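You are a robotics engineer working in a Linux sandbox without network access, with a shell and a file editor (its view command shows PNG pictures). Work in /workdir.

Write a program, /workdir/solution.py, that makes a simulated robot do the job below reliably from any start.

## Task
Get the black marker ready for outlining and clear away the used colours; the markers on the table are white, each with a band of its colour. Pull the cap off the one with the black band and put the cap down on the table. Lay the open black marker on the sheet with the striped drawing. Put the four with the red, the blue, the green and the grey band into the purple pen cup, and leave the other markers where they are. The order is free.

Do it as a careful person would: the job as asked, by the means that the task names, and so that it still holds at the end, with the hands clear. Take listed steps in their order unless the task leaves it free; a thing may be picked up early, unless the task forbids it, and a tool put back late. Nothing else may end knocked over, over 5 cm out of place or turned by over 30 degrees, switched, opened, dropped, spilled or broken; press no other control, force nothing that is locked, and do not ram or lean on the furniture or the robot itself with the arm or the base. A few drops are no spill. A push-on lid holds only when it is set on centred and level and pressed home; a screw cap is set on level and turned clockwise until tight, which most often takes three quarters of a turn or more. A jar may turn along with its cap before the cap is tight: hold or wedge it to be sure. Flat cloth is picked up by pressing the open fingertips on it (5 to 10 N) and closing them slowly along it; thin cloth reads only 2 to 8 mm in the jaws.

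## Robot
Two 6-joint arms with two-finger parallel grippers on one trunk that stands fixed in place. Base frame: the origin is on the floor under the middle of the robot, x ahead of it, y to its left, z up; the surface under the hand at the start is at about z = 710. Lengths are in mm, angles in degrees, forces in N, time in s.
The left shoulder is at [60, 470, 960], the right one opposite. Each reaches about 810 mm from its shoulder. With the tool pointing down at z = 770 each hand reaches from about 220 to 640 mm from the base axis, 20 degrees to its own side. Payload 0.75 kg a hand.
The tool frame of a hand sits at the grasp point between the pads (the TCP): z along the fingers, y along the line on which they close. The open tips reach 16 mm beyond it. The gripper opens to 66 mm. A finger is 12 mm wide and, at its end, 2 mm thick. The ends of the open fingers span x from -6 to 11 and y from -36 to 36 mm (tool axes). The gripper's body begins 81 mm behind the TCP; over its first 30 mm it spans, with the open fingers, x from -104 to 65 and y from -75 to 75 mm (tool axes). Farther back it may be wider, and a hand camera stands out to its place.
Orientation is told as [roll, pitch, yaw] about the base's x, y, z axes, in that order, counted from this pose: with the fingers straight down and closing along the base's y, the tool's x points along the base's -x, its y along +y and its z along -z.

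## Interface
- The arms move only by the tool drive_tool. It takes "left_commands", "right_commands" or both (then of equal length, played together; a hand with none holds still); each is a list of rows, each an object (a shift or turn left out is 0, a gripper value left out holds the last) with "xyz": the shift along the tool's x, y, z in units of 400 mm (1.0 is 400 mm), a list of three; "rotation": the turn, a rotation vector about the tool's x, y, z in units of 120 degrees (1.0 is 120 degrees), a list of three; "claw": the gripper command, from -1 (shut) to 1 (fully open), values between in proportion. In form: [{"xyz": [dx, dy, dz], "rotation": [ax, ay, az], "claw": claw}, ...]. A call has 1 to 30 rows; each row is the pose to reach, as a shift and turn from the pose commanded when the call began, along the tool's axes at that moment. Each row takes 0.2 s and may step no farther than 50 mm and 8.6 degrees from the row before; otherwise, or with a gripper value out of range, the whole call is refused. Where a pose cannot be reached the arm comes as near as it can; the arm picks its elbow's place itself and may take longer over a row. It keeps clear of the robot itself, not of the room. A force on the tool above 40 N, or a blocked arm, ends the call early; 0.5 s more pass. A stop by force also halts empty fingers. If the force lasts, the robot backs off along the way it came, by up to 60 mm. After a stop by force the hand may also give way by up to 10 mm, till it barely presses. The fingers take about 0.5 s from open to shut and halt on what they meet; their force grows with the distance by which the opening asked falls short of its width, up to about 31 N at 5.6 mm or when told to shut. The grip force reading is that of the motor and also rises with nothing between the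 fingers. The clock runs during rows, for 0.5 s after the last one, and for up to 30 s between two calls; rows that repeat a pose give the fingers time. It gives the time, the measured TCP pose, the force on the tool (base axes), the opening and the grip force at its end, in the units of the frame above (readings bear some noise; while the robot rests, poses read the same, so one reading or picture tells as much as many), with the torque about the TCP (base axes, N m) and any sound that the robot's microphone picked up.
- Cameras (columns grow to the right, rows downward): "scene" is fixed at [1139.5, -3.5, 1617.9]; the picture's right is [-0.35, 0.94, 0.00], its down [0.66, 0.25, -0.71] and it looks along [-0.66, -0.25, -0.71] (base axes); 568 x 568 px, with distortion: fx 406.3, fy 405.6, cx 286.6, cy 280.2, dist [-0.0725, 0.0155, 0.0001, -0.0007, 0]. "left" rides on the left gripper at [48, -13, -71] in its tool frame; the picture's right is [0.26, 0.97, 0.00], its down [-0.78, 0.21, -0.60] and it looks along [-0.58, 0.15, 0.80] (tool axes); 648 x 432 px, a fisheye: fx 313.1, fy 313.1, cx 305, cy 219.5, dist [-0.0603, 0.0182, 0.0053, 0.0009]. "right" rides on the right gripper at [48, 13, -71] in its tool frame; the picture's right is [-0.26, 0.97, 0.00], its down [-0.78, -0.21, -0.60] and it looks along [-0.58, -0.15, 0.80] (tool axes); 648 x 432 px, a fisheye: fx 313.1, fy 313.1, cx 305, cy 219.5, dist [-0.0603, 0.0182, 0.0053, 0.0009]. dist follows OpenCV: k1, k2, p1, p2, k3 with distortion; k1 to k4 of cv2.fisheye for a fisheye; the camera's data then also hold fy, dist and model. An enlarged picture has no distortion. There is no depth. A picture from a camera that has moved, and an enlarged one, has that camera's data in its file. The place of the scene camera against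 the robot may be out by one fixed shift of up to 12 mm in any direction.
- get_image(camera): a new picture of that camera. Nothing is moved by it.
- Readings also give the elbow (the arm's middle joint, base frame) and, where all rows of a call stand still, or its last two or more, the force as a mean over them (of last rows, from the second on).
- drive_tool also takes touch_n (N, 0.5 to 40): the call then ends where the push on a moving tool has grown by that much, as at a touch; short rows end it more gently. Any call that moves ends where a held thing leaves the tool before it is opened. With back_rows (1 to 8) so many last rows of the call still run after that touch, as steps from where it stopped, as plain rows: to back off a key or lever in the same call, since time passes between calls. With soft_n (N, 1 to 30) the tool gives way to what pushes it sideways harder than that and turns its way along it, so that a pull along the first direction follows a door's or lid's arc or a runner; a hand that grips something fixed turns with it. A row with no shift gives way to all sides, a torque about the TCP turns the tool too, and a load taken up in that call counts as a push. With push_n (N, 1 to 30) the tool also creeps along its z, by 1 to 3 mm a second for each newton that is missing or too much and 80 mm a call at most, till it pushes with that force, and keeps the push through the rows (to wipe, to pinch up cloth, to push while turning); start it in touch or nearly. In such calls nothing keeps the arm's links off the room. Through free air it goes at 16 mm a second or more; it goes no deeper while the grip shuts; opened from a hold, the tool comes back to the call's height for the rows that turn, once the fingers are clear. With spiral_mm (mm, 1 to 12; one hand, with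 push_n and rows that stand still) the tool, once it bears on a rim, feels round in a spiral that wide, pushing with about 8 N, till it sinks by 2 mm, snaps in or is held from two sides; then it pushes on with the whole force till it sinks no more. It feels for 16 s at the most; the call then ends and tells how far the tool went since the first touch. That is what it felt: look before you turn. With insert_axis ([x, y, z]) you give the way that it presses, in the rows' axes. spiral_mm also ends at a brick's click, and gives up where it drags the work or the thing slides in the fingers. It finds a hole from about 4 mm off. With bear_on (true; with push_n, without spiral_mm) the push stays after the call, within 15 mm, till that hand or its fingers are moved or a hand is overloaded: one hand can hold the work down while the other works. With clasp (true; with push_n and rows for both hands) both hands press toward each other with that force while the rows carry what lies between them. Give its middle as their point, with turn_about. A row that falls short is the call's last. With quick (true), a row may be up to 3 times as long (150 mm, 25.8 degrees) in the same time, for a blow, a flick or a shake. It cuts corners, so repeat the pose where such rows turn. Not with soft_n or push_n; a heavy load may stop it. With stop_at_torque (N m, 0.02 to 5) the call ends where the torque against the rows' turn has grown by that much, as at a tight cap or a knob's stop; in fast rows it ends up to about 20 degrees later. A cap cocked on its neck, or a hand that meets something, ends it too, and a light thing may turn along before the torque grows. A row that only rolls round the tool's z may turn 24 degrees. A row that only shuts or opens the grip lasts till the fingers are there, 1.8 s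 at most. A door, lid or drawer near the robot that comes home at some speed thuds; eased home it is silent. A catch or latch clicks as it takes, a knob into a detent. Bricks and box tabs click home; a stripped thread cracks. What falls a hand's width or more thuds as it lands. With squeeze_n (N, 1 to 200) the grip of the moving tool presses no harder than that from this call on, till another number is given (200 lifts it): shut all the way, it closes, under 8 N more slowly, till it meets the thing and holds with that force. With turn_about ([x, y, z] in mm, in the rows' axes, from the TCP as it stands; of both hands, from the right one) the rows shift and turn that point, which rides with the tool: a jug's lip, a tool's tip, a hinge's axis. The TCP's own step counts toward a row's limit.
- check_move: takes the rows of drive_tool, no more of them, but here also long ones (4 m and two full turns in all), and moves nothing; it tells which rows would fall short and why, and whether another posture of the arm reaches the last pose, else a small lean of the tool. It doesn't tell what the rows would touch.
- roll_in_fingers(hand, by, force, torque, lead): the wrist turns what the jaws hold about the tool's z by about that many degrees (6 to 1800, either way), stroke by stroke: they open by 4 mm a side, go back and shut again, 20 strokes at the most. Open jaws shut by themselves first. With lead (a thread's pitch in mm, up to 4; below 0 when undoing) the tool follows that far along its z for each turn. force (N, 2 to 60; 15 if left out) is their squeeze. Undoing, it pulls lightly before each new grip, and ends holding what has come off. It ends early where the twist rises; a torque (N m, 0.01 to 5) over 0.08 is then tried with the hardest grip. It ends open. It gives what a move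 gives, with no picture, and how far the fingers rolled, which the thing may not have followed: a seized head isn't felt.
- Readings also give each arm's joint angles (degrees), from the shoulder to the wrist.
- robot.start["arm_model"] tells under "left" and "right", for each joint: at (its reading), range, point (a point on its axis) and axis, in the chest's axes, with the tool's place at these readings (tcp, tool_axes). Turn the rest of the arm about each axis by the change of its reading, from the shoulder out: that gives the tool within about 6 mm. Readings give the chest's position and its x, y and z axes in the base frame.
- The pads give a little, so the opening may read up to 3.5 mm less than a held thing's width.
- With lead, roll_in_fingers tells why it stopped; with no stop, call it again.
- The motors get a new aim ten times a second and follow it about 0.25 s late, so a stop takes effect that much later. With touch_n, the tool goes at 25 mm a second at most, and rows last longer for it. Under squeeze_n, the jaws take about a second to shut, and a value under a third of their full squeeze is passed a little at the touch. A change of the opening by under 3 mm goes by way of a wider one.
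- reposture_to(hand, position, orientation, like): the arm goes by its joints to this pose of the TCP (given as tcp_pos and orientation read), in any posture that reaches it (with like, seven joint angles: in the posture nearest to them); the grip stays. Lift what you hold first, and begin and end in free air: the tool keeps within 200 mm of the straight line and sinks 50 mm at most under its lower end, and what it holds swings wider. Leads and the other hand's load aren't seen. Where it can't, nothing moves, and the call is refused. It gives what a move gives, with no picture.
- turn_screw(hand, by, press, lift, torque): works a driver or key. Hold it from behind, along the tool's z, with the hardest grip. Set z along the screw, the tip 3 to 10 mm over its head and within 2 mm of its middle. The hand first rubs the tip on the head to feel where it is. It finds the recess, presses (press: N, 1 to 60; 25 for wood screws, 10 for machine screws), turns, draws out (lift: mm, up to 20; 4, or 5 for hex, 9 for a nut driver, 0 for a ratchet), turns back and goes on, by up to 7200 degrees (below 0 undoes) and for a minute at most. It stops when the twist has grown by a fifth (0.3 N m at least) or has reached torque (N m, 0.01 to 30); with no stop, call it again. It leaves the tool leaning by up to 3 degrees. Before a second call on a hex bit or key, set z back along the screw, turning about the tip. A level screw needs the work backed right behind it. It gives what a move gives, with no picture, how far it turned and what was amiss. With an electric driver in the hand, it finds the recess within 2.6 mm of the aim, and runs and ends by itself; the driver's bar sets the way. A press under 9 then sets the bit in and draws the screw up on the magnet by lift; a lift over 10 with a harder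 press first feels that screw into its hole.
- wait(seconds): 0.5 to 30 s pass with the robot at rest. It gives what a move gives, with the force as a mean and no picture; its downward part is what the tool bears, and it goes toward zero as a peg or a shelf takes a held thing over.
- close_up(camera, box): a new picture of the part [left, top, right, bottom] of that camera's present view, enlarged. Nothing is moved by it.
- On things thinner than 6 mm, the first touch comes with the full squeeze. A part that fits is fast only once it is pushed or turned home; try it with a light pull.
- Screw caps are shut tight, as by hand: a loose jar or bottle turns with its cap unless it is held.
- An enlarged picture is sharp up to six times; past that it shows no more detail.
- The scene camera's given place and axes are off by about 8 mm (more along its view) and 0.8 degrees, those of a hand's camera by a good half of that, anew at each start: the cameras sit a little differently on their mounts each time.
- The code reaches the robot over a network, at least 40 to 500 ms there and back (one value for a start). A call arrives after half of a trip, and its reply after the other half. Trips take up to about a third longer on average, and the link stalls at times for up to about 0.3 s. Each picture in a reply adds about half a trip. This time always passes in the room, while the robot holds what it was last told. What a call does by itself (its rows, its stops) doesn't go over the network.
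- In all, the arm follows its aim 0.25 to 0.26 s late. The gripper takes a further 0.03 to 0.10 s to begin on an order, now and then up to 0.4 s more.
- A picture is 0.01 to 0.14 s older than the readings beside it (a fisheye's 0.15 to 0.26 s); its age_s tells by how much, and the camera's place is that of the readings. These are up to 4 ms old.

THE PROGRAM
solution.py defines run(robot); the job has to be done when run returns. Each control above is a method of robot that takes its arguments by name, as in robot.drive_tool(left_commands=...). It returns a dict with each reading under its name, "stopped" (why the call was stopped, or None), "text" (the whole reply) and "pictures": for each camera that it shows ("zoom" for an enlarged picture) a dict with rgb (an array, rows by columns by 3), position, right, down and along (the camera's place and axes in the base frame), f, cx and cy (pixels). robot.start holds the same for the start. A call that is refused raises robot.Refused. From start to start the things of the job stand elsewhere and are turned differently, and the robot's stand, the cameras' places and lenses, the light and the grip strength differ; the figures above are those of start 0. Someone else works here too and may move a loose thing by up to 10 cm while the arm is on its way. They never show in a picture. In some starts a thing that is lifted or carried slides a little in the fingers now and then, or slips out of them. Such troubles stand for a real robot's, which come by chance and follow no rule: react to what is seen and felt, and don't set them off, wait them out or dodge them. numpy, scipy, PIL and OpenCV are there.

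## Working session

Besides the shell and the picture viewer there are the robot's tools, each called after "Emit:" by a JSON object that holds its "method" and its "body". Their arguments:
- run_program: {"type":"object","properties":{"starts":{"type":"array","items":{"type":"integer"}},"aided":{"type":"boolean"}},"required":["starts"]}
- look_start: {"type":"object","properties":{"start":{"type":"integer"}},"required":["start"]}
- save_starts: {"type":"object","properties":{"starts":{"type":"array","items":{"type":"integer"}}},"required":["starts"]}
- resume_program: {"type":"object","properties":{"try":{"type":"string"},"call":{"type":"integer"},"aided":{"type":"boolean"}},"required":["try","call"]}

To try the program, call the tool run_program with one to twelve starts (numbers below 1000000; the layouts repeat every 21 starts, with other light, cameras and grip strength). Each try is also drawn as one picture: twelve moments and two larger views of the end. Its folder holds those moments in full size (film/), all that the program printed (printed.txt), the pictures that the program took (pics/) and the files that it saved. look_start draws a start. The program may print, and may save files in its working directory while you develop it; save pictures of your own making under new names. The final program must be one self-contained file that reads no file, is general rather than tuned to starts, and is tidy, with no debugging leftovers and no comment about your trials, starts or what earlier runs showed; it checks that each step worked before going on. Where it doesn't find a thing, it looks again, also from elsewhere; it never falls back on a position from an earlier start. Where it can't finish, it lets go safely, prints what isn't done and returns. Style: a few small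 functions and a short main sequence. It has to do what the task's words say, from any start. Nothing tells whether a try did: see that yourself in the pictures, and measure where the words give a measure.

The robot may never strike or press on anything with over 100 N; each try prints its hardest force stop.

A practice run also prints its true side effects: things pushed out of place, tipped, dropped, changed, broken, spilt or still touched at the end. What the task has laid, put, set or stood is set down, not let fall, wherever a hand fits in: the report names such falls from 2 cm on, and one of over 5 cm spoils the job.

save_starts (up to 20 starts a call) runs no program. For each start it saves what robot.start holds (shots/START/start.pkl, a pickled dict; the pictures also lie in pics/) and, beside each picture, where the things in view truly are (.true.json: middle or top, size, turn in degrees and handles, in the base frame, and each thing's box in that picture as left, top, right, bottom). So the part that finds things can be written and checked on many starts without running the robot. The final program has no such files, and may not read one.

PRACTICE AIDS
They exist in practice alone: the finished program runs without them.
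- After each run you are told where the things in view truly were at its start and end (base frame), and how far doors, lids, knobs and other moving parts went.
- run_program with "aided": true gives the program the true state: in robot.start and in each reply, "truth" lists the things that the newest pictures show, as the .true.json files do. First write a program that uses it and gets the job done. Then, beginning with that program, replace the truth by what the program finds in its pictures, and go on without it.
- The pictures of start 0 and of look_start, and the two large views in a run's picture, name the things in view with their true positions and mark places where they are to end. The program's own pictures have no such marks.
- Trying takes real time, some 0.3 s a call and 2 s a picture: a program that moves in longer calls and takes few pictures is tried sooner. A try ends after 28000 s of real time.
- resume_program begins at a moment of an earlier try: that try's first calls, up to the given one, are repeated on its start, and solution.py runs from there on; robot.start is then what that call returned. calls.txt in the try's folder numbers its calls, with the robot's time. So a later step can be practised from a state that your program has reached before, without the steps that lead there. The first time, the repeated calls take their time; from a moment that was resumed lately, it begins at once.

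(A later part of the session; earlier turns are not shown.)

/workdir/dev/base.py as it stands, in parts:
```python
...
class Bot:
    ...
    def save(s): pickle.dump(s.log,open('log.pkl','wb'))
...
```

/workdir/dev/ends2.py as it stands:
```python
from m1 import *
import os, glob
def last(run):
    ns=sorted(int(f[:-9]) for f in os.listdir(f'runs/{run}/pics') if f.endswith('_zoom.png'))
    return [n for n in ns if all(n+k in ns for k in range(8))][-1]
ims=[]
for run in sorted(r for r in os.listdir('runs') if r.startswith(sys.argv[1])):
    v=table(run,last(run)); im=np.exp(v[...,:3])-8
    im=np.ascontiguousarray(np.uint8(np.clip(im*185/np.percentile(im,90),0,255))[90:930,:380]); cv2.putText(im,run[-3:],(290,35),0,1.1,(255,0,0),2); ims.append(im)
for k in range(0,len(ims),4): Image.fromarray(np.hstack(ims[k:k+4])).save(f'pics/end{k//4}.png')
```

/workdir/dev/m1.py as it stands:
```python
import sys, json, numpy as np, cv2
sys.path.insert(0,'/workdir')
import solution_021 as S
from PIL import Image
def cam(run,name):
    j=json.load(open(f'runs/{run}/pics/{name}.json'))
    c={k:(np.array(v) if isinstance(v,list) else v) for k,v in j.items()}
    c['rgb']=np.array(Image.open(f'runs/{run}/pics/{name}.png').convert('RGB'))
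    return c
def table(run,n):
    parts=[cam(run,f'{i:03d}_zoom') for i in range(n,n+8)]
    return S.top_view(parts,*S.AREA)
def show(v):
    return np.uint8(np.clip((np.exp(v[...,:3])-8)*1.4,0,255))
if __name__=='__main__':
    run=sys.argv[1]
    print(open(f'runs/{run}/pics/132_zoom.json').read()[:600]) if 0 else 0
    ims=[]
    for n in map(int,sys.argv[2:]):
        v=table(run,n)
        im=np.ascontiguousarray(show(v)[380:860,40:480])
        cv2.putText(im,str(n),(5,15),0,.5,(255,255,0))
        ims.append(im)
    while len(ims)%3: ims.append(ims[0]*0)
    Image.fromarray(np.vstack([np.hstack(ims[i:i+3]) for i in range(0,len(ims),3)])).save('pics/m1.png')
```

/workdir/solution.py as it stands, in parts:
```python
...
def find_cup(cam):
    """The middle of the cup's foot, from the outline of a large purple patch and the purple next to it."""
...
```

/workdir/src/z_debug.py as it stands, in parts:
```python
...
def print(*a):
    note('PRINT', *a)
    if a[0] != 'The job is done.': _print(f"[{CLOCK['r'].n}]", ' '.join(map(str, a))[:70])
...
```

View /workdir/pics/end0.png

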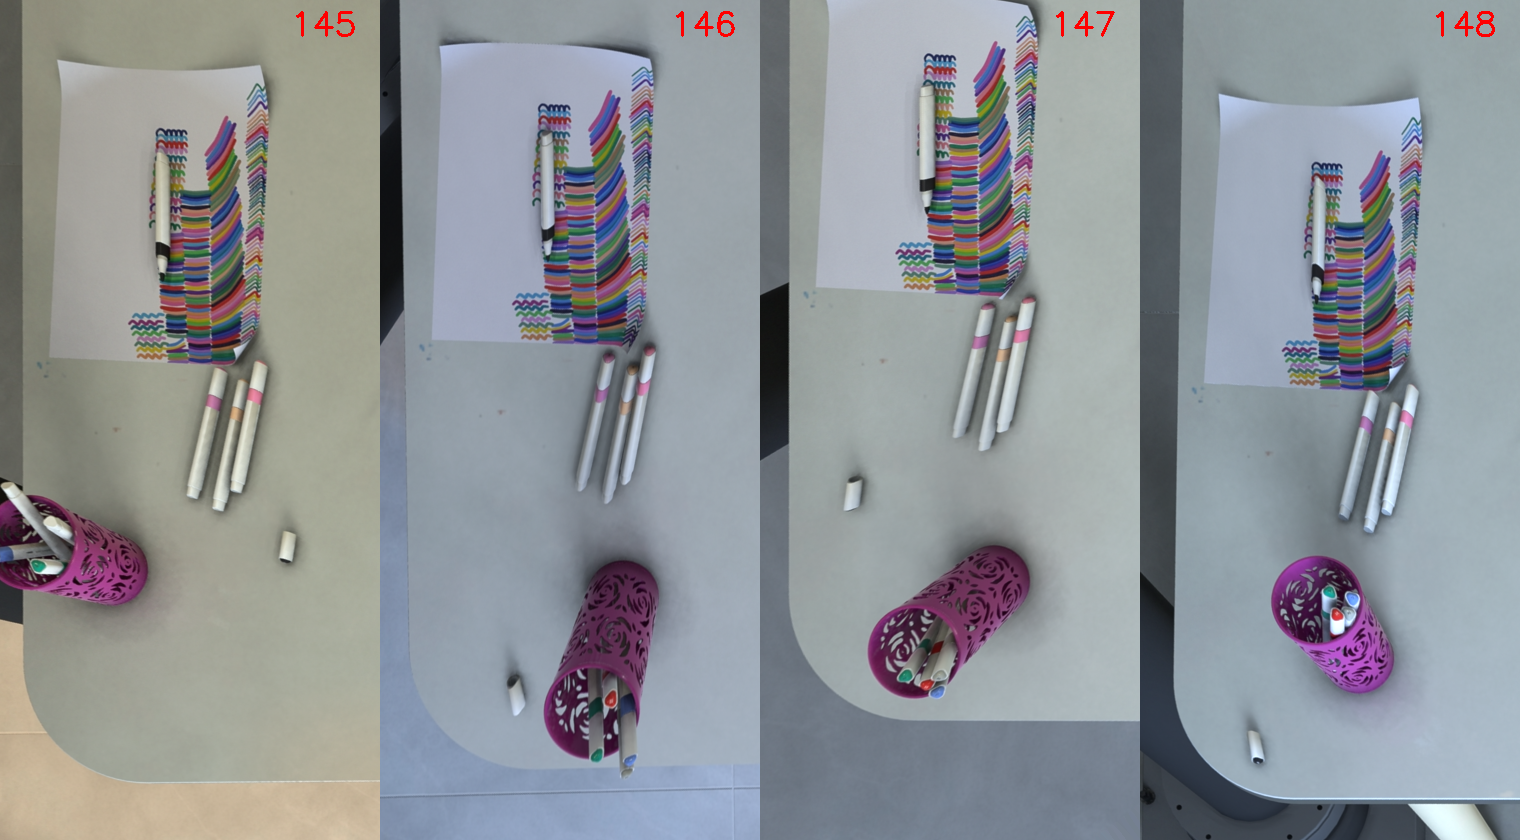

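View /workdir/pics/end1.png

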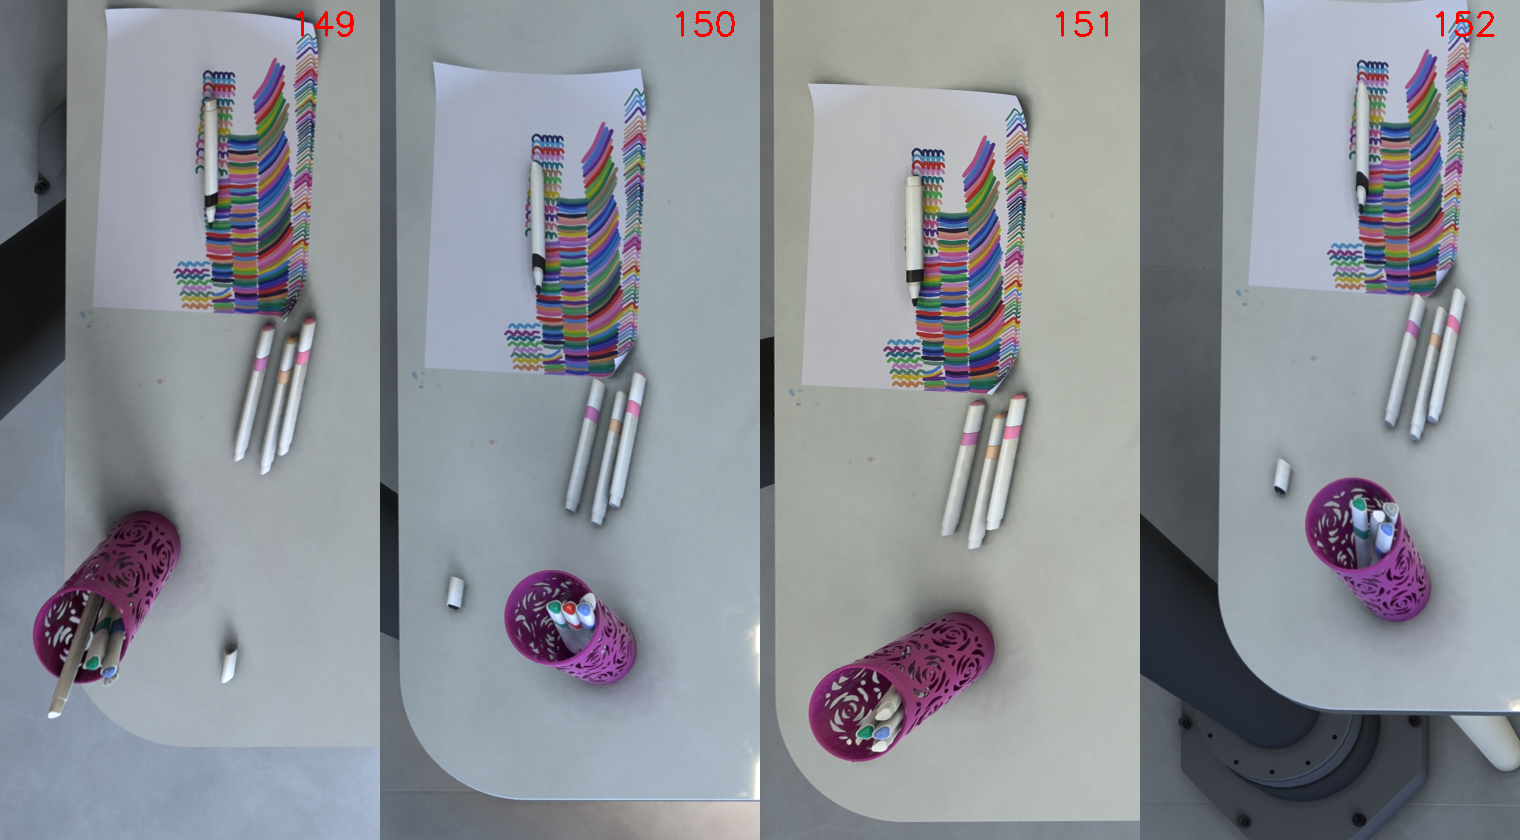

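View /workdir/pics/end2.png

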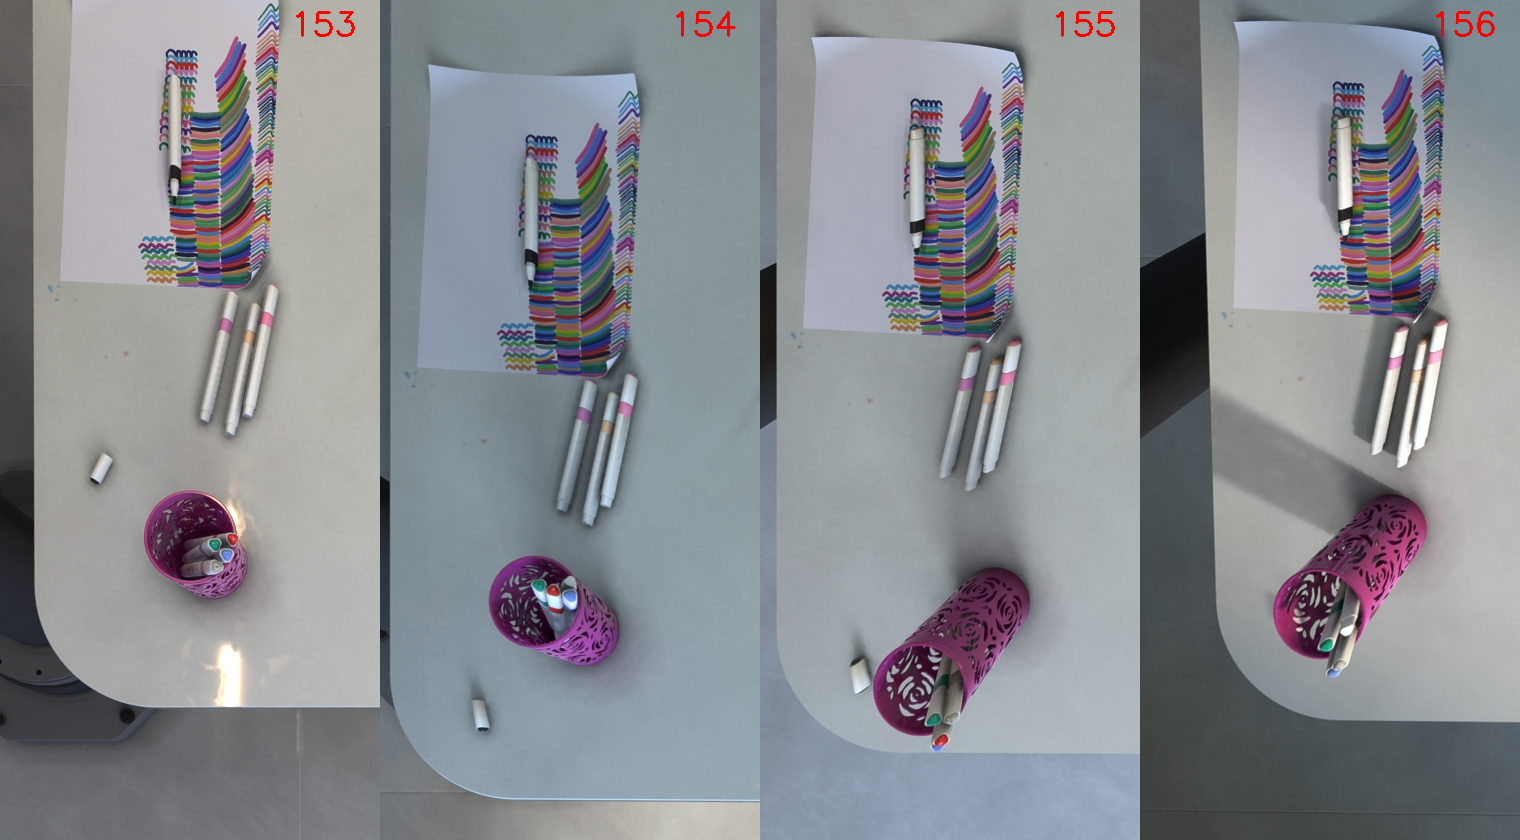

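Emit:
{"method": "run_program", "body": {"starts": [128,157,158,159,160,161,162,163,164,165,166,167]}}

```text
start 128: the program ran to its end; ended at 864 s after 672 calls; force stops 0; side effects: none; picture: runs/026_start128/film.png
truly, at the start (base frame, mm): black marker middle [567.0, -237.0, 716.0], turned -88.0 degrees; white table top [490.0, -355.0, 710.0], turned -90.0 degrees; striped drawing middle [402.0, -326.0, 711.0], its own corners [[290.0, -183.0, 710.0], [305.0, -479.0, 719.0], [513.0, -467.0, 726.0], [488.0, -181.0, 730.0]], 100% lying open; red marker middle [346.0, -61.0, 716.0], turned -177.0 degrees; pen cup middle [343.0, 47.0, 759.0], turned -77.0 degrees; grey marker middle [568.0, -34.0, 716.0], turned 79.0 degrees; cornflower blue marker middle [590.0, -130.0, 716.0], turned -26.0 degrees; emerald green marker middle [358.0, 184.0, 716.0], turned -44.0 degrees; red marker cap middle [398.0, -45.0, 716.0], turned -154.0 degrees; emerald green marker cap middle [356.0, 238.0, 716.0], turned -22.0 degrees; mauve marker cap middle [463.0, -154.0, 716.0], turned 87.0 degrees; mauve marker middle [450.0, -101.0, 716.0], turned 86.0 degrees; peach marker cap middle [486.0, -142.0, 716.0], turned 103.0 degrees; peach marker middle [475.0, -89.0, 716.0], turned 101.0 degrees; rose pink marker cap middle [503.0, -161.0, 716.0], turned 101.0 degrees; rose pink marker middle [492.0, -107.0, 716.0], turned 103.0 degrees
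truly, at the end (base frame, mm): black marker middle [408.0, -320.0, 716.0], turned -176.0 degrees; white table top [490.0, -355.0, 710.0], turned -90.0 degrees; striped drawing middle [402.0, -326.0, 711.0], its own corners [[290.0, -184.0, 710.0], [305.0, -479.0, 719.0], [513.0, -467.0, 726.0], [488.0, -181.0, 730.0]], 100% lying open; red marker middle [331.0, 51.0, 778.0], turned -74.0 degrees; pen cup middle [353.0, 46.0, 759.0], turned -67.0 degrees; grey marker middle [371.0, 46.0, 774.0], turned 59.0 degrees; cornflower blue marker middle [361.0, 59.0, 771.0], turned 69.0 degrees; emerald green marker middle [357.0, 46.0, 774.0], turned 175.0 degrees; emerald green marker cap middle [380.0, 46.0, 823.0], turned 175.0 degrees; cornflower blue marker cap middle [389.0, 59.0, 817.0], turned 69.0 degrees; grey marker cap middle [394.0, 46.0, 823.0], turned 59.0 degrees
truly, parts that move: table drawer slides from 0 (shut) to 300 (open) mm: 0 at the start, 0 to 0 on the way, 0 at the end
The job is done.

start 157: the program ran to its end; ended at 893 s after 710 calls; force stops 0; side effects: none; picture: runs/026_start157/film.png
truly, at the start (base frame, mm): black marker middle [517.0, -187.0, 716.0], turned -88.0 degrees; white table top [440.0, -305.0, 710.0], turned -90.0 degrees; striped drawing middle [352.0, -277.0, 711.0], its own corners [[240.0, -134.0, 710.0], [255.0, -429.0, 719.0], [463.0, -417.0, 726.0], [438.0, -131.0, 730.0]], 100% lying open; red marker middle [296.0, -11.0, 716.0], turned -177.0 degrees; pen cup middle [430.0, 98.0, 759.0], turned 120.0 degrees; grey marker middle [518.0, 16.0, 716.0], turned 79.0 degrees; cornflower blue marker middle [540.0, -80.0, 716.0], turned -26.0 degrees; emerald green marker middle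 [308.0, 234.0, 716.0], turned -44.0 degrees; red marker cap middle [348.0, 5.0, 716.0], turned -154.0 degrees; mauve marker middle [400.0, -51.0, 716.0], turned 86.0 degrees; peach marker middle [425.0, -39.0, 716.0], turned 101.0 degrees; rose pink marker middle [442.0, -57.0, 716.0], turned 103.0 degrees; emerald green marker cap middle [306.0, 288.0, 716.0], turned -22.0 degrees; mauve marker cap middle [413.0, -105.0, 716.0], turned 87.0 degrees; peach marker cap middle [436.0, -92.0, 716.0], turned 103.0 degrees; cornflower blue marker cap middle [488.0, -62.0, 716.0], turned -16.0 degrees
truly, at the end (base frame, mm): black marker middle [352.0, -273.0, 716.0], turned -2.0 degrees; white table top [440.0, -305.0, 710.0], turned -90.0 degrees; striped drawing middle [352.0, -277.0, 711.0], its own corners [[240.0, -134.0, 710.0], [255.0, -429.0, 719.0], [463.0, -417.0, 726.0], [438.0, -131.0, 730.0]], 100% lying open; red marker middle [440.0, 83.0, 776.0], turned -154.0 degrees; pen cup middle [430.0, 98.0, 759.0], turned 120.0 degrees; grey marker middle [447.0, 96.0, 773.0], turned 25.0 degrees; cornflower blue marker middle [435.0, 113.0, 772.0], turned -168.0 degrees; emerald green marker middle [430.0, 99.0, 773.0], turned 173.0 degrees; black marker cap middle [299.0, 160.0, 716.0], turned -79.0 degrees; emerald green marker cap middle [455.0, 103.0, 822.0], turned 173.0 degrees; cornflower blue marker cap middle [461.0, 118.0, 819.0], turned -168.0 degrees; grey marker cap middle [469.0, 107.0, 822.0], turned 25.0 degrees
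truly, parts that move: table drawer slides from 0 (shut) to 300 (open) mm: 0 at the start, 0 to 0 on the way, 0 at the end
The job is done.

start 158: the program ran to its end; ended at 984 s after 665 calls; force stops 0; side effects: none; picture: runs/026_start158/film.png
truly, at the start (base frame, mm): black marker middle [517.0, -187.0, 716.0], turned -88.0 degrees; white table top [440.0, -305.0, 710.0], turned -90.0 degrees; striped drawing middle [352.0, -277.0, 711.0], its own corners [[240.0, -134.0, 710.0], [255.0, -429.0, 719.0], [463.0, -417.0, 726.0], [438.0, -131.0, 730.0]], 100% lying open; red marker middle [296.0, -11.0, 716.0], turned -177.0 degrees; pen cup middle [406.0, 127.0, 759.0], turned -119.0 degrees; grey marker middle [518.0, 16.0, 716.0], turned 79.0 degrees; cornflower blue marker middle [540.0, -80.0, 716.0], turned -26.0 degrees; emerald green marker middle [308.0, 234.0, 716.0], turned -44.0 degrees; red marker cap middle [348.0, 5.0, 716.0], turned -154.0 degrees; mauve marker middle [400.0, -51.0, 716.0], turned 86.0 degrees; peach marker middle [425.0, -39.0, 716.0], turned 101.0 degrees; rose pink marker middle [442.0, -57.0, 716.0], turned 103.0 degrees; mauve marker cap middle [413.0, -105.0, 716.0], turned 87.0 degrees; emerald green marker cap middle [306.0, 288.0, 716.0], turned -22.0 degrees; rose pink marker cap middle [453.0, -111.0, 716.0], turned 101.0 degrees; peach marker cap middle [436.0, -92.0, 716.0], turned 103.0 degrees
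truly, at the end (base frame, mm): black marker middle [353.0, -270.0, 716.0], turned -1.0 degrees; white table top [440.0, -305.0, 710.0], turned -90.0 degrees; striped drawing middle [352.0, -277.0, 711.0], its own corners [[240.0, -134.0, 710.0], [255.0, -429.0, 719.0], [463.0, -417.0, 726.0], [438.0, -131.0, 730.0]], 100% lying open; red marker middle [412.0, 125.0, 773.0], turned -148.0 degrees; pen cup middle [407.0, 126.0, 759.0], turned -118.0 degrees; grey marker middle [422.0, 120.0, 771.0], turned 96.0 degrees; cornflower blue marker middle [419.0, 138.0, 774.0], turned -146.0 degrees; emerald green marker middle [401.0, 129.0, 776.0], turned 172.0 degrees; emerald green marker cap middle [419.0, 128.0, 827.0], turned 172.0 degrees; black marker cap middle [300.0, 217.0, 716.0], turned -101.0 degrees; cornflower blue marker cap middle [438.0, 151.0, 823.0], turned -146.0 degrees; red marker cap middle [433.0, 138.0, 821.0], turned -148.0 degrees; grey marker cap middle [445.0, 135.0, 818.0], turned 96.0 degrees
truly, parts that move: table drawer slides from 0 (shut) to 300 (open) mm: 0 at the start, 0 to 0 on the way, 0 at the end
The job is done.

start 159: the program ran to its end; ended at 976 s after 649 calls; force stops 0; side effects: none; picture: runs/026_start159/film.png
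truly, at the start (base frame, mm): black marker middle [517.0, -187.0, 716.0], turned -88.0 degrees; white table top [440.0, -305.0, 710.0], turned -90.0 degrees; striped drawing middle [352.0, -276.0, 711.0], its own corners [[240.0, -133.0, 710.0], [255.0, -429.0, 719.0], [463.0, -417.0, 726.0], [438.0, -131.0, 730.0]], 100% lying open; red marker middle [296.0, -11.0, 716.0], turned -177.0 degrees; pen cup middle [448.0, 149.0, 759.0], turned -70.0 degrees; grey marker middle [518.0, 16.0, 716.0], turned 79.0 degrees; cornflower blue marker middle [540.0, -80.0, 716.0], turned -26.0 degrees; emerald green marker middle [308.0, 234.0, 716.0], turned -44.0 degrees; red marker cap middle [348.0, 5.0, 716.0], turned -154.0 degrees; emerald green marker cap middle [306.0, 288.0, 716.0], turned -22.0 degrees; peach marker middle [425.0, -39.0, 716.0], turned 101.0 degrees; mauve marker middle [400.0, -51.0, 716.0], turned 86.0 degrees; mauve marker cap middle [413.0, -104.0, 716.0], turned 87.0 degrees; rose pink marker middle [442.0, -57.0, 716.0], turned 103.0 degrees; peach marker cap middle [436.0, -92.0, 716.0], turned 103.0 degrees; rose pink marker cap middle [453.0, -111.0, 716.0], turned 101.0 degrees
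truly, at the end (base frame, mm): black marker middle [358.0, -271.0, 716.0], turned -168.0 degrees; white table top [440.0, -305.0, 710.0], turned -90.0 degrees; striped drawing middle [352.0, -276.0, 711.0], its own corners [[240.0, -133.0, 710.0], [255.0, -429.0, 719.0], [463.0, -417.0, 726.0], [438.0, -131.0, 730.0]], 100% lying open; red marker middle [454.0, 135.0, 773.0], turned -174.0 degrees; pen cup middle [449.0, 153.0, 759.0], turned -72.0 degrees; grey marker middle [453.0, 160.0, 771.0], turned -24.0 degrees; cornflower blue marker middle [465.0, 161.0, 773.0], turned 143.0 degrees; emerald green marker middle [446.0, 145.0, 774.0], turned -161.0 degrees; grey marker cap middle [453.0, 189.0, 817.0], turned -24.0 degrees; emerald green marker cap middle [468.0, 137.0, 823.0], turned -161.0 degrees; black marker cap middle [310.0, 66.0, 716.0], turned -83.0 degrees; red marker cap middle [479.0, 130.0, 820.0], turned -174.0 degrees; cornflower blue marker cap middle [487.0, 149.0, 821.0], turned 143.0 degrees
truly, parts that move: table drawer slides from 0 (shut) to 300 (open) mm: 0 at the start, 0 to 0 on the way, 0 at the end
The job is done.

start 160: the program ran to its end; ended at 1075 s after 657 calls; force stops 0; side effects: none; picture: runs/026_start160/film.png
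truly, at the start (base frame, mm): black marker middle [517.0, -187.0, 716.0], turned -88.0 degrees; white table top [440.0, -305.0, 710.0], turned -90.0 degrees; striped drawing middle [352.0, -277.0, 711.0], its own corners [[240.0, -134.0, 710.0], [255.0, -429.0, 719.0], [463.0, -417.0, 726.0], [438.0, -131.0, 730.0]], 100% lying open; red marker middle [296.0, -11.0, 716.0], turned -177.0 degrees; pen cup middle [407.0, 116.0, 759.0], turned 178.0 degrees; grey marker middle [518.0, 16.0, 716.0], turned 79.0 degrees; cornflower blue marker middle [540.0, -80.0, 716.0], turned -26.0 degrees; emerald green marker middle [308.0, 234.0, 716.0], turned -44.0 degrees; red marker cap middle [348.0, 5.0, 716.0], turned -154.0 degrees; emerald green marker cap middle [306.0, 288.0, 716.0], turned -22.0 degrees; peach marker middle [425.0, -39.0, 716.0], turned 101.0 degrees; mauve marker middle [400.0, -51.0, 716.0], turned 86.0 degrees; rose pink marker middle [442.0, -57.0, 716.0], turned 103.0 degrees; mauve marker cap middle [413.0, -105.0, 716.0], turned 87.0 degrees; rose pink marker cap middle [453.0, -111.0, 716.0], turned 101.0 degrees; peach marker cap middle [436.0, -92.0, 716.0], turned 103.0 degrees
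truly, at the end (base frame, mm): black marker middle [356.0, -270.0, 716.0], turned -139.0 degrees; white table top [440.0, -305.0, 710.0], turned -90.0 degrees; striped drawing middle [352.0, -277.0, 711.0], its own corners [[240.0, -134.0, 710.0], [255.0, -429.0, 719.0], [463.0, -417.0, 726.0], [438.0, -131.0, 730.0]], 100% lying open; red marker middle [417.0, 115.0, 773.0], turned -170.0 degrees; pen cup middle [412.0, 114.0, 759.0], turned 179.0 degrees; grey marker middle [423.0, 131.0, 775.0], turned 30.0 degrees; cornflower blue marker middle [428.0, 109.0, 772.0], turned -138.0 degrees; emerald green marker middle [407.0, 122.0, 777.0], turned 170.0 degrees; emerald green marker cap middle [422.0, 122.0, 829.0], turned 170.0 degrees; grey marker cap middle [434.0, 148.0, 826.0], turned 30.0 degrees; black marker cap middle [300.0, 166.0, 716.0], turned -84.0 degrees; red marker cap middle [436.0, 132.0, 820.0], turned -170.0 degrees; cornflower blue marker cap middle [447.0, 128.0, 819.0], turned -138.0 degrees
truly, parts that move: table drawer slides from 0 (shut) to 300 (open) mm: 0 at the start, 0 to 0 on the way, 0 at the end
The job is done.

start 161: the program ran to its end; ended at 1057 s after 676 calls; force stops 0; side effects: none; picture: runs/026_start161/film.png
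truly, at the start (base frame, mm): black marker middle [517.0, -237.0, 716.0], turned -88.0 degrees; white table top [440.0, -355.0, 710.0], turned -90.0 degrees; striped drawing middle [352.0, -327.0, 711.0], its own corners [[240.0, -184.0, 710.0], [255.0, -479.0, 719.0], [463.0, -467.0, 726.0], [438.0, -181.0, 730.0]], 100% lying open; red marker middle [296.0, -61.0, 716.0], turned -177.0 degrees; pen cup middle [388.0, 80.0, 759.0], turned 120.0 degrees; grey marker middle [518.0, -34.0, 716.0], turned 79.0 degrees; cornflower blue marker middle [540.0, -130.0, 716.0], turned -26.0 degrees; emerald green marker middle [308.0, 184.0, 716.0], turned -44.0 degrees; red marker cap middle [348.0, -45.0, 716.0], turned -154.0 degrees; peach marker middle [425.0, -89.0, 716.0], turned 101.0 degrees; mauve marker middle [400.0, -101.0, 716.0], turned 86.0 degrees; emerald green marker cap middle [306.0, 238.0, 716.0], turned -22.0 degrees; rose pink marker middle [442.0, -107.0, 716.0], turned 103.0 degrees; cornflower blue marker cap middle [488.0, -112.0, 716.0], turned -16.0 degrees; peach marker cap middle [436.0, -142.0, 716.0], turned 103.0 degrees; grey marker cap middle [518.0, -88.0, 716.0], turned -90.0 degrees
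truly, at the end (base frame, mm): black marker middle [357.0, -319.0, 716.0], turned -171.0 degrees; white table top [440.0, -355.0, 710.0], turned -90.0 degrees; striped drawing middle [352.0, -327.0, 711.0], its own corners [[240.0, -184.0, 710.0], [255.0, -479.0, 719.0], [463.0, -467.0, 726.0], [438.0, -181.0, 730.0]], 100% lying open; red marker middle [401.0, 79.0, 772.0], turned -158.0 degrees; pen cup middle [389.0, 80.0, 759.0], turned 121.0 degrees; grey marker middle [402.0, 67.0, 772.0], turned 67.0 degrees; cornflower blue marker middle [395.0, 98.0, 773.0], turned -159.0 degrees; emerald green marker middle [389.0, 86.0, 773.0], turned 175.0 degrees; black marker cap middle [305.0, 192.0, 716.0], turned -99.0 degrees; emerald green marker cap middle [414.0, 90.0, 822.0], turned 175.0 degrees; cornflower blue marker cap middle [421.0, 101.0, 820.0], turned -159.0 degrees; red marker cap middle [426.0, 88.0, 819.0], turned -158.0 degrees; grey marker cap middle [427.0, 76.0, 820.0], turned 67.0 degrees
truly, parts that move: table drawer slides from 0 (shut) to 300 (open) mm: 0 at the start, 0 to 0 on the way, 0 at the end
The job is done.

start 162: the program ran to its end; ended at 1005 s after 674 calls; force stops 0; side effects: none; picture: runs/026_start162/film.png
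truly, at the start (base frame, mm): black marker middle [517.0, -187.0, 716.0], turned -88.0 degrees; white table top [440.0, -305.0, 710.0], turned -90.0 degrees; striped drawing middle [352.0, -277.0, 711.0], its own corners [[240.0, -134.0, 710.0], [255.0, -429.0, 719.0], [463.0, -417.0, 726.0], [438.0, -131.0, 730.0]], 100% lying open; red marker middle [296.0, -11.0, 716.0], turned -177.0 degrees; pen cup middle [445.0, 173.0, 759.0], turned 136.0 degrees; grey marker middle [518.0, 16.0, 716.0], turned 79.0 degrees; cornflower blue marker middle [540.0, -80.0, 716.0], turned -26.0 degrees; emerald green marker middle [308.0, 234.0, 716.0], turned -44.0 degrees; red marker cap middle [348.0, 5.0, 716.0], turned -154.0 degrees; emerald green marker cap middle [306.0, 288.0, 716.0], turned -22.0 degrees; peach marker middle [425.0, -39.0, 716.0], turned 101.0 degrees; mauve marker middle [400.0, -51.0, 716.0], turned 86.0 degrees; rose pink marker middle [442.0, -57.0, 716.0], turned 103.0 degrees; peach marker cap middle [436.0, -92.0, 716.0], turned 103.0 degrees; cornflower blue marker cap middle [488.0, -62.0, 716.0], turned -16.0 degrees; mauve marker cap middle [413.0, -105.0, 716.0], turned 87.0 degrees
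truly, at the end (base frame, mm): black marker middle [355.0, -273.0, 716.0], turned -1.0 degrees; white table top [440.0, -305.0, 710.0], turned -90.0 degrees; striped drawing middle [352.0, -277.0, 711.0], its own corners [[240.0, -134.0, 710.0], [255.0, -429.0, 719.0], [463.0, -417.0, 726.0], [438.0, -131.0, 730.0]], 100% lying open; red marker middle [452.0, 163.0, 775.0], turned -160.0 degrees; pen cup middle [439.0, 177.0, 759.0], turned 132.0 degrees; grey marker middle [438.0, 197.0, 772.0], turned 14.0 degrees; cornflower blue marker middle [454.0, 178.0, 773.0], turned 162.0 degrees; emerald green marker middle [441.0, 172.0, 774.0], turned -179.0 degrees; grey marker cap middle [460.0, 210.0, 820.0], turned 14.0 degrees; emerald green marker cap middle [465.0, 172.0, 823.0], turned -179.0 degrees; red marker cap middle [473.0, 158.0, 825.0], turned -160.0 degrees; cornflower blue marker cap middle [477.0, 170.0, 822.0], turned 162.0 degrees; black marker cap middle [306.0, 67.0, 716.0], turned -81.0 degrees
truly, parts that move: table drawer slides from 0 (shut) to 300 (open) mm: 0 at the start, 0 to 0 on the way, 0 at the end
The job is done.

start 163: the program ran to its end; ended at 1250 s after 744 calls; force stops 0; side effects: none; picture: runs/026_start163/film.png
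truly, at the start (base frame, mm): black marker middle [517.0, -187.0, 716.0], turned -88.0 degrees; white table top [440.0, -305.0, 710.0], turned -90.0 degrees; striped drawing middle [352.0, -277.0, 711.0], its own corners [[240.0, -134.0, 710.0], [255.0, -429.0, 719.0], [463.0, -417.0, 726.0], [438.0, -131.0, 730.0]], 100% lying open; red marker middle [296.0, -11.0, 716.0], turned -177.0 degrees; pen cup middle [278.0, 83.0, 759.0], turned -21.0 degrees; grey marker middle [518.0, 16.0, 716.0], turned 79.0 degrees; cornflower blue marker middle [540.0, -80.0, 716.0], turned -26.0 degrees; emerald green marker middle [308.0, 234.0, 716.0], turned -44.0 degrees; red marker cap middle [348.0, 5.0, 716.0], turned -154.0 degrees; mauve marker middle [400.0, -51.0, 716.0], turned 86.0 degrees; peach marker middle [425.0, -39.0, 716.0], turned 101.0 degrees; rose pink marker middle [442.0, -57.0, 716.0], turned 103.0 degrees; peach marker cap middle [436.0, -92.0, 716.0], turned 103.0 degrees; mauve marker cap middle [413.0, -105.0, 716.0], turned 87.0 degrees; cornflower blue marker cap middle [488.0, -62.0, 716.0], turned -16.0 degrees; grey marker cap middle [518.0, -38.0, 716.0], turned -90.0 degrees
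truly, at the end (base frame, mm): black marker middle [360.0, -273.0, 716.0], turned -175.0 degrees; white table top [440.0, -305.0, 710.0], turned -90.0 degrees; striped drawing middle [352.0, -277.0, 711.0], its own corners [[240.0, -134.0, 710.0], [255.0, -429.0, 719.0], [463.0, -417.0, 726.0], [438.0, -131.0, 730.0]], 100% lying open; red marker middle [274.0, 88.0, 775.0], turned 125.0 degrees; pen cup middle [282.0, 97.0, 759.0], turned -11.0 degrees; grey marker middle [295.0, 83.0, 775.0], turned 44.0 degrees; cornflower blue marker middle [289.0, 115.0, 773.0], turned -62.0 degrees; emerald green marker middle [287.0, 94.0, 777.0], turned 94.0 degrees; cornflower blue marker cap middle [271.0, 133.0, 821.0], turned -62.0 degrees; emerald green marker cap middle [286.0, 79.0, 829.0], turned 94.0 degrees; grey marker cap middle [268.0, 80.0, 728.0], turned 44.0 degrees
truly, parts that move: table drawer slides from 0 (shut) to 300 (open) mm: 0 at the start, 0 to 0 on the way, 0 at the end
The job is done.

start 164: the program ran to its end; ended at 912 s after 654 calls; force stops 0; side effects: none; picture: runs/026_start164/film.png
truly, at the start (base frame, mm): black marker middle [517.0, -237.0, 716.0], turned -88.0 degrees; white table top [440.0, -355.0, 710.0], turned -90.0 degrees; striped drawing middle [352.0, -327.0, 711.0], its own corners [[240.0, -184.0, 710.0], [255.0, -479.0, 719.0], [463.0, -467.0, 726.0], [438.0, -181.0, 730.0]], 100% lying open; red marker middle [296.0, -61.0, 716.0], turned -177.0 degrees; pen cup middle [416.0, 118.0, 759.0], turned -54.0 degrees; grey marker middle [518.0, -34.0, 716.0], turned 79.0 degrees; cornflower blue marker middle [540.0, -130.0, 716.0], turned -26.0 degrees; emerald green marker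 middle [308.0, 184.0, 716.0], turned -44.0 degrees; red marker cap middle [348.0, -45.0, 716.0], turned -154.0 degrees; emerald green marker cap middle [306.0, 238.0, 716.0], turned -22.0 degrees; peach marker middle [425.0, -89.0, 716.0], turned 101.0 degrees; mauve marker middle [400.0, -101.0, 716.0], turned 86.0 degrees; rose pink marker middle [442.0, -107.0, 716.0], turned 103.0 degrees; cornflower blue marker cap middle [488.0, -112.0, 716.0], turned -16.0 degrees; peach marker cap middle [436.0, -142.0, 716.0], turned 103.0 degrees; grey marker cap middle [518.0, -88.0, 716.0], turned -90.0 degrees
truly, at the end (base frame, mm): black marker middle [356.0, -320.0, 716.0], turned -171.0 degrees; white table top [440.0, -355.0, 710.0], turned -90.0 degrees; striped drawing middle [352.0, -322.0, 711.0], its own corners [[239.0, -180.0, 710.0], [255.0, -475.0, 719.0], [463.0, -462.0, 726.0], [437.0, -177.0, 730.0]], 100% lying open; red marker middle [425.0, 108.0, 771.0], turned -143.0 degrees; pen cup middle [417.0, 119.0, 759.0], turned -54.0 degrees; grey marker middle [427.0, 124.0, 776.0], turned 35.0 degrees; cornflower blue marker middle [437.0, 132.0, 776.0], turned -151.0 degrees; emerald green marker middle [412.0, 123.0, 776.0], turned -171.0 degrees; emerald green marker cap middle [429.0, 123.0, 828.0], turned -171.0 degrees; grey marker cap middle [441.0, 132.0, 828.0], turned 35.0 degrees; cornflower blue marker cap middle [451.0, 139.0, 828.0], turned -151.0 degrees; red marker cap middle [453.0, 109.0, 818.0], turned -143.0 degrees; black marker cap middle [276.0, 44.0, 716.0], turned -81.0 degrees
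truly, parts that move: table drawer slides from 0 (shut) to 300 (open) mm: 0 at the start, 0 to 0 on the way, 0 at the end
The job is done.

start 165: the program ran to its end; ended at 990 s after 664 calls; force stops 0; side effects: none; picture: runs/026_start165/film.png
truly, at the start (base frame, mm): black marker middle [517.0, -187.0, 716.0], turned -88.0 degrees; white table top [440.0, -305.0, 710.0], turned -90.0 degrees; striped drawing middle [352.0, -277.0, 711.0], its own corners [[240.0, -134.0, 710.0], [255.0, -429.0, 719.0], [463.0, -417.0, 726.0], [438.0, -131.0, 730.0]], 100% lying open; red marker middle [296.0, -11.0, 716.0], turned -177.0 degrees; pen cup middle [432.0, 113.0, 759.0], turned -152.0 degrees; grey marker middle [518.0, 16.0, 716.0], turned 79.0 degrees; cornflower blue marker middle [540.0, -80.0, 716.0], turned -26.0 degrees; emerald green marker middle [308.0, 234.0, 716.0], turned -44.0 degrees; red marker cap middle [348.0, 5.0, 716.0], turned -154.0 degrees; mauve marker cap middle [413.0, -105.0, 716.0], turned 87.0 degrees; peach marker middle [425.0, -39.0, 716.0], turned 101.0 degrees; mauve marker middle [400.0, -51.0, 716.0], turned 86.0 degrees; peach marker cap middle [436.0, -92.0, 716.0], turned 103.0 degrees; rose pink marker cap middle [453.0, -111.0, 716.0], turned 101.0 degrees; rose pink marker middle [442.0, -57.0, 716.0], turned 103.0 degrees; emerald green marker cap middle [306.0, 288.0, 716.0], turned -22.0 degrees
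truly, at the end (base frame, mm): black marker middle [358.0, -269.0, 716.0], turned -173.0 degrees; white table top [440.0, -305.0, 710.0], turned -90.0 degrees; striped drawing middle [352.0, -277.0, 711.0], its own corners [[240.0, -134.0, 710.0], [255.0, -429.0, 719.0], [463.0, -417.0, 726.0], [438.0, -131.0, 730.0]], 100% lying open; red marker middle [445.0, 114.0, 772.0], turned -179.0 degrees; pen cup middle [432.0, 113.0, 759.0], turned -152.0 degrees; grey marker middle [449.0, 103.0, 772.0], turned 68.0 degrees; cornflower blue marker middle [435.0, 130.0, 772.0], turned -151.0 degrees; emerald green marker middle [432.0, 111.0, 774.0], turned 179.0 degrees; black marker cap middle [311.0, 170.0, 716.0], turned -85.0 degrees; cornflower blue marker cap middle [460.0, 139.0, 819.0], turned -151.0 degrees; emerald green marker cap middle [455.0, 113.0, 823.0], turned 179.0 degrees; red marker cap middle [468.0, 128.0, 820.0], turned -179.0 degrees; grey marker cap middle [472.0, 116.0, 820.0], turned 68.0 degrees
truly, parts that move: table drawer slides from 0 (shut) to 300 (open) mm: 0 at the start, 0 to 0 on the way, 0 at the end
The job is done.

start 166: the program ran to its end; ended at 1164 s after 821 calls; force stops 0; side effects: none; picture: runs/026_start166/film.png
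truly, at the start (base frame, mm): black marker middle [517.0, -187.0, 716.0], turned -88.0 degrees; white table top [440.0, -305.0, 710.0], turned -90.0 degrees; striped drawing middle [352.0, -276.0, 711.0], its own corners [[240.0, -133.0, 710.0], [255.0, -429.0, 719.0], [463.0, -417.0, 726.0], [438.0, -131.0, 730.0]], 100% lying open; red marker middle [296.0, -11.0, 716.0], turned -177.0 degrees; pen cup middle [305.0, 87.0, 759.0], turned 1.0 degrees; grey marker middle [518.0, 16.0, 716.0], turned 79.0 degrees; cornflower blue marker middle [540.0, -80.0, 716.0], turned -26.0 degrees; emerald green marker middle [308.0, 234.0, 716.0], turned -44.0 degrees; red marker cap middle [348.0, 5.0, 716.0], turned -154.0 degrees; peach marker middle [425.0, -39.0, 716.0], turned 101.0 degrees; mauve marker middle [400.0, -51.0, 716.0], turned 86.0 degrees; emerald green marker cap middle [306.0, 288.0, 716.0], turned -22.0 degrees; rose pink marker middle [442.0, -57.0, 716.0], turned 103.0 degrees; mauve marker cap middle [413.0, -104.0, 716.0], turned 87.0 degrees; peach marker cap middle [436.0, -92.0, 716.0], turned 103.0 degrees; rose pink marker cap middle [453.0, -111.0, 716.0], turned 101.0 degrees
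truly, at the end (base frame, mm): black marker middle [359.0, -272.0, 716.0], turned -171.0 degrees; white table top [440.0, -305.0, 710.0], turned -90.0 degrees; striped drawing middle [352.0, -277.0, 711.0], its own corners [[240.0, -134.0, 710.0], [255.0, -429.0, 719.0], [463.0, -417.0, 726.0], [438.0, -131.0, 730.0]], 100% lying open; red marker middle [392.0, 91.0, 781.0], turned -179.0 degrees; pen cup middle [380.0, 89.0, 759.0], turned 2.0 degrees; grey marker middle [403.0, 87.0, 776.0], turned 1.0 degrees; cornflower blue marker middle [399.0, 103.0, 776.0], turned -151.0 degrees; emerald green marker middle [377.0, 93.0, 776.0], turned 174.0 degrees; emerald green marker cap middle [395.0, 93.0, 828.0], turned 174.0 degrees; cornflower blue marker cap middle [413.0, 111.0, 828.0], turned -151.0 degrees; black marker cap middle [305.0, 191.0, 716.0], turned -102.0 degrees; grey marker cap middle [420.0, 92.0, 827.0], turned 1.0 degrees
truly, parts that move: table drawer slides from 0 (shut) to 300 (open) mm: 0 at the start, 0 to 0 on the way, 0 at the end
the marker slipped out of the right hand
The job is done.

start 167: the program ran to its end; ended at 998 s after 659 calls; force stops 0; side effects: none; picture: runs/026_start167/film.png
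truly, at the start (base frame, mm): black marker middle [517.0, -187.0, 716.0], turned -88.0 degrees; white table top [440.0, -305.0, 710.0], turned -90.0 degrees; striped drawing middle [352.0, -277.0, 711.0], its own corners [[240.0, -134.0, 710.0], [255.0, -429.0, 719.0], [463.0, -417.0, 726.0], [438.0, -131.0, 730.0]], 100% lying open; red marker middle [296.0, -11.0, 716.0], turned -177.0 degrees; pen cup middle [423.0, 125.0, 759.0], turned 79.0 degrees; grey marker middle [518.0, 16.0, 716.0], turned 79.0 degrees; cornflower blue marker middle [540.0, -80.0, 716.0], turned -26.0 degrees; emerald green marker middle [308.0, 234.0, 716.0], turned -44.0 degrees; red marker cap middle [348.0, 5.0, 716.0], turned -154.0 degrees; mauve marker cap middle [413.0, -105.0, 716.0], turned 87.0 degrees; rose pink marker cap middle [453.0, -111.0, 716.0], turned 101.0 degrees; peach marker cap middle [436.0, -92.0, 716.0], turned 103.0 degrees; mauve marker middle [400.0, -51.0, 716.0], turned 86.0 degrees; peach marker middle [425.0, -39.0, 716.0], turned 101.0 degrees; rose pink marker middle [442.0, -57.0, 716.0], turned 103.0 degrees; black marker cap middle [522.0, -133.0, 716.0], turned -101.0 degrees
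truly, at the end (base frame, mm): black marker middle [359.0, -271.0, 716.0], turned -166.0 degrees; white table top [440.0, -305.0, 710.0], turned -90.0 degrees; striped drawing middle [352.0, -277.0, 711.0], its own corners [[240.0, -134.0, 710.0], [255.0, -429.0, 719.0], [463.0, -417.0, 726.0], [438.0, -131.0, 730.0]], 100% lying open; red marker middle [438.0, 141.0, 775.0], turned 140.0 degrees; pen cup middle [425.0, 127.0, 759.0], turned 77.0 degrees; grey marker middle [426.0, 148.0, 773.0], turned -10.0 degrees; cornflower blue marker middle [436.0, 122.0, 771.0], turned -154.0 degrees; emerald green marker middle [425.0, 130.0, 773.0], turned 175.0 degrees; black marker cap middle [302.0, 169.0, 716.0], turned -85.0 degrees; grey marker cap middle [449.0, 158.0, 821.0], turned -10.0 degrees; red marker cap middle [456.0, 150.0, 826.0], turned 140.0 degrees; emerald green marker cap middle [449.0, 136.0, 822.0], turned 175.0 degrees; cornflower blue marker cap middle [460.0, 138.0, 817.0], turned -154.0 degrees
truly, parts that move: table drawer slides from 0 (shut) to 300 (open) mm: 0 at the start, 0 to 0 on the way, 0 at the end
The job is done.
```

```bash
cd /workdir; python3 dev/ends2.py 026; cat > dev/p5.py <<'E'
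from m1 import cam
import solution as S, os, numpy as np
from PIL import Image
run='026_start166'; prev=None
for f in sorted(os.listdir(f'runs/{run}/pics')):
    if f.endswith('_scene.png'):
        c=cam(run,f[:-4]); p=S.find_cup(c)
        print(f[:3], None if p is None else p[:2].round(), end='; ')
        if p is not None:
            if prev and np.linalg.norm(p-prev[1])>30:
                print('\nJUMP',prev[0],f); Image.fromarray(np.hstack([prev[2],c['rgb']])).save('pics/m1.png')
            prev=(f,p,c['rgb'])
E
python3 dev/p5.py; echo; head -3 runs/026_start166/calls.txt | cut -c1-250
```

```text
000 [288.  77.]; 009 [288.  77.]; 119 [362.  78.]; 
JUMP 009_scene.png 119_scene.png
128 [362.  78.]; 137 [362.  78.]; 152 [362.  78.]; 181 [362.  78.]; 222 [362.  78.]; 231 [362.  78.]; 233 [362.  78.]; 242 [362.  78.]; 257 [362.  78.]; 288 [362.  78.]; 331 [362.  78.]; 340 [362.  78.]; 342 [362.  78.]; 351 [362.  78.]; 353 [362.  78.]; 383 [362.  78.]; 410 [362.  78.]; 431 [362.  78.]; 440 [362.  78.]; 442 [362.  78.]; 462 [362.  78.]; 484 [362.  78.]; 518 [362.  78.]; 527 [362.  78.]; 529 [362.  78.]; 538 [362.  78.]; 550 [362.  78.]; 574 [362.  78.]; 610 [367.  80.]; 619 [367.  80.]; 621 [367.  80.]; 630 [367.  80.]; 643 [367.  80.]; 670 [367.  80.]; 679 [367.  80.]; 695 [367.  80.]; 717 [367.  80.]; 740 [367.  80.]; 749 [367.  80.]; 751 [367.  80.]; 782 [367.  80.]; 805 [367.  80.]; 837 [367.  80.]; 851 [367.  80.]; 860 [367.  80.]; 
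1 4.6 s drive_tool
2 6.1 s drive_tool
3 6.9 s drive_tool
```

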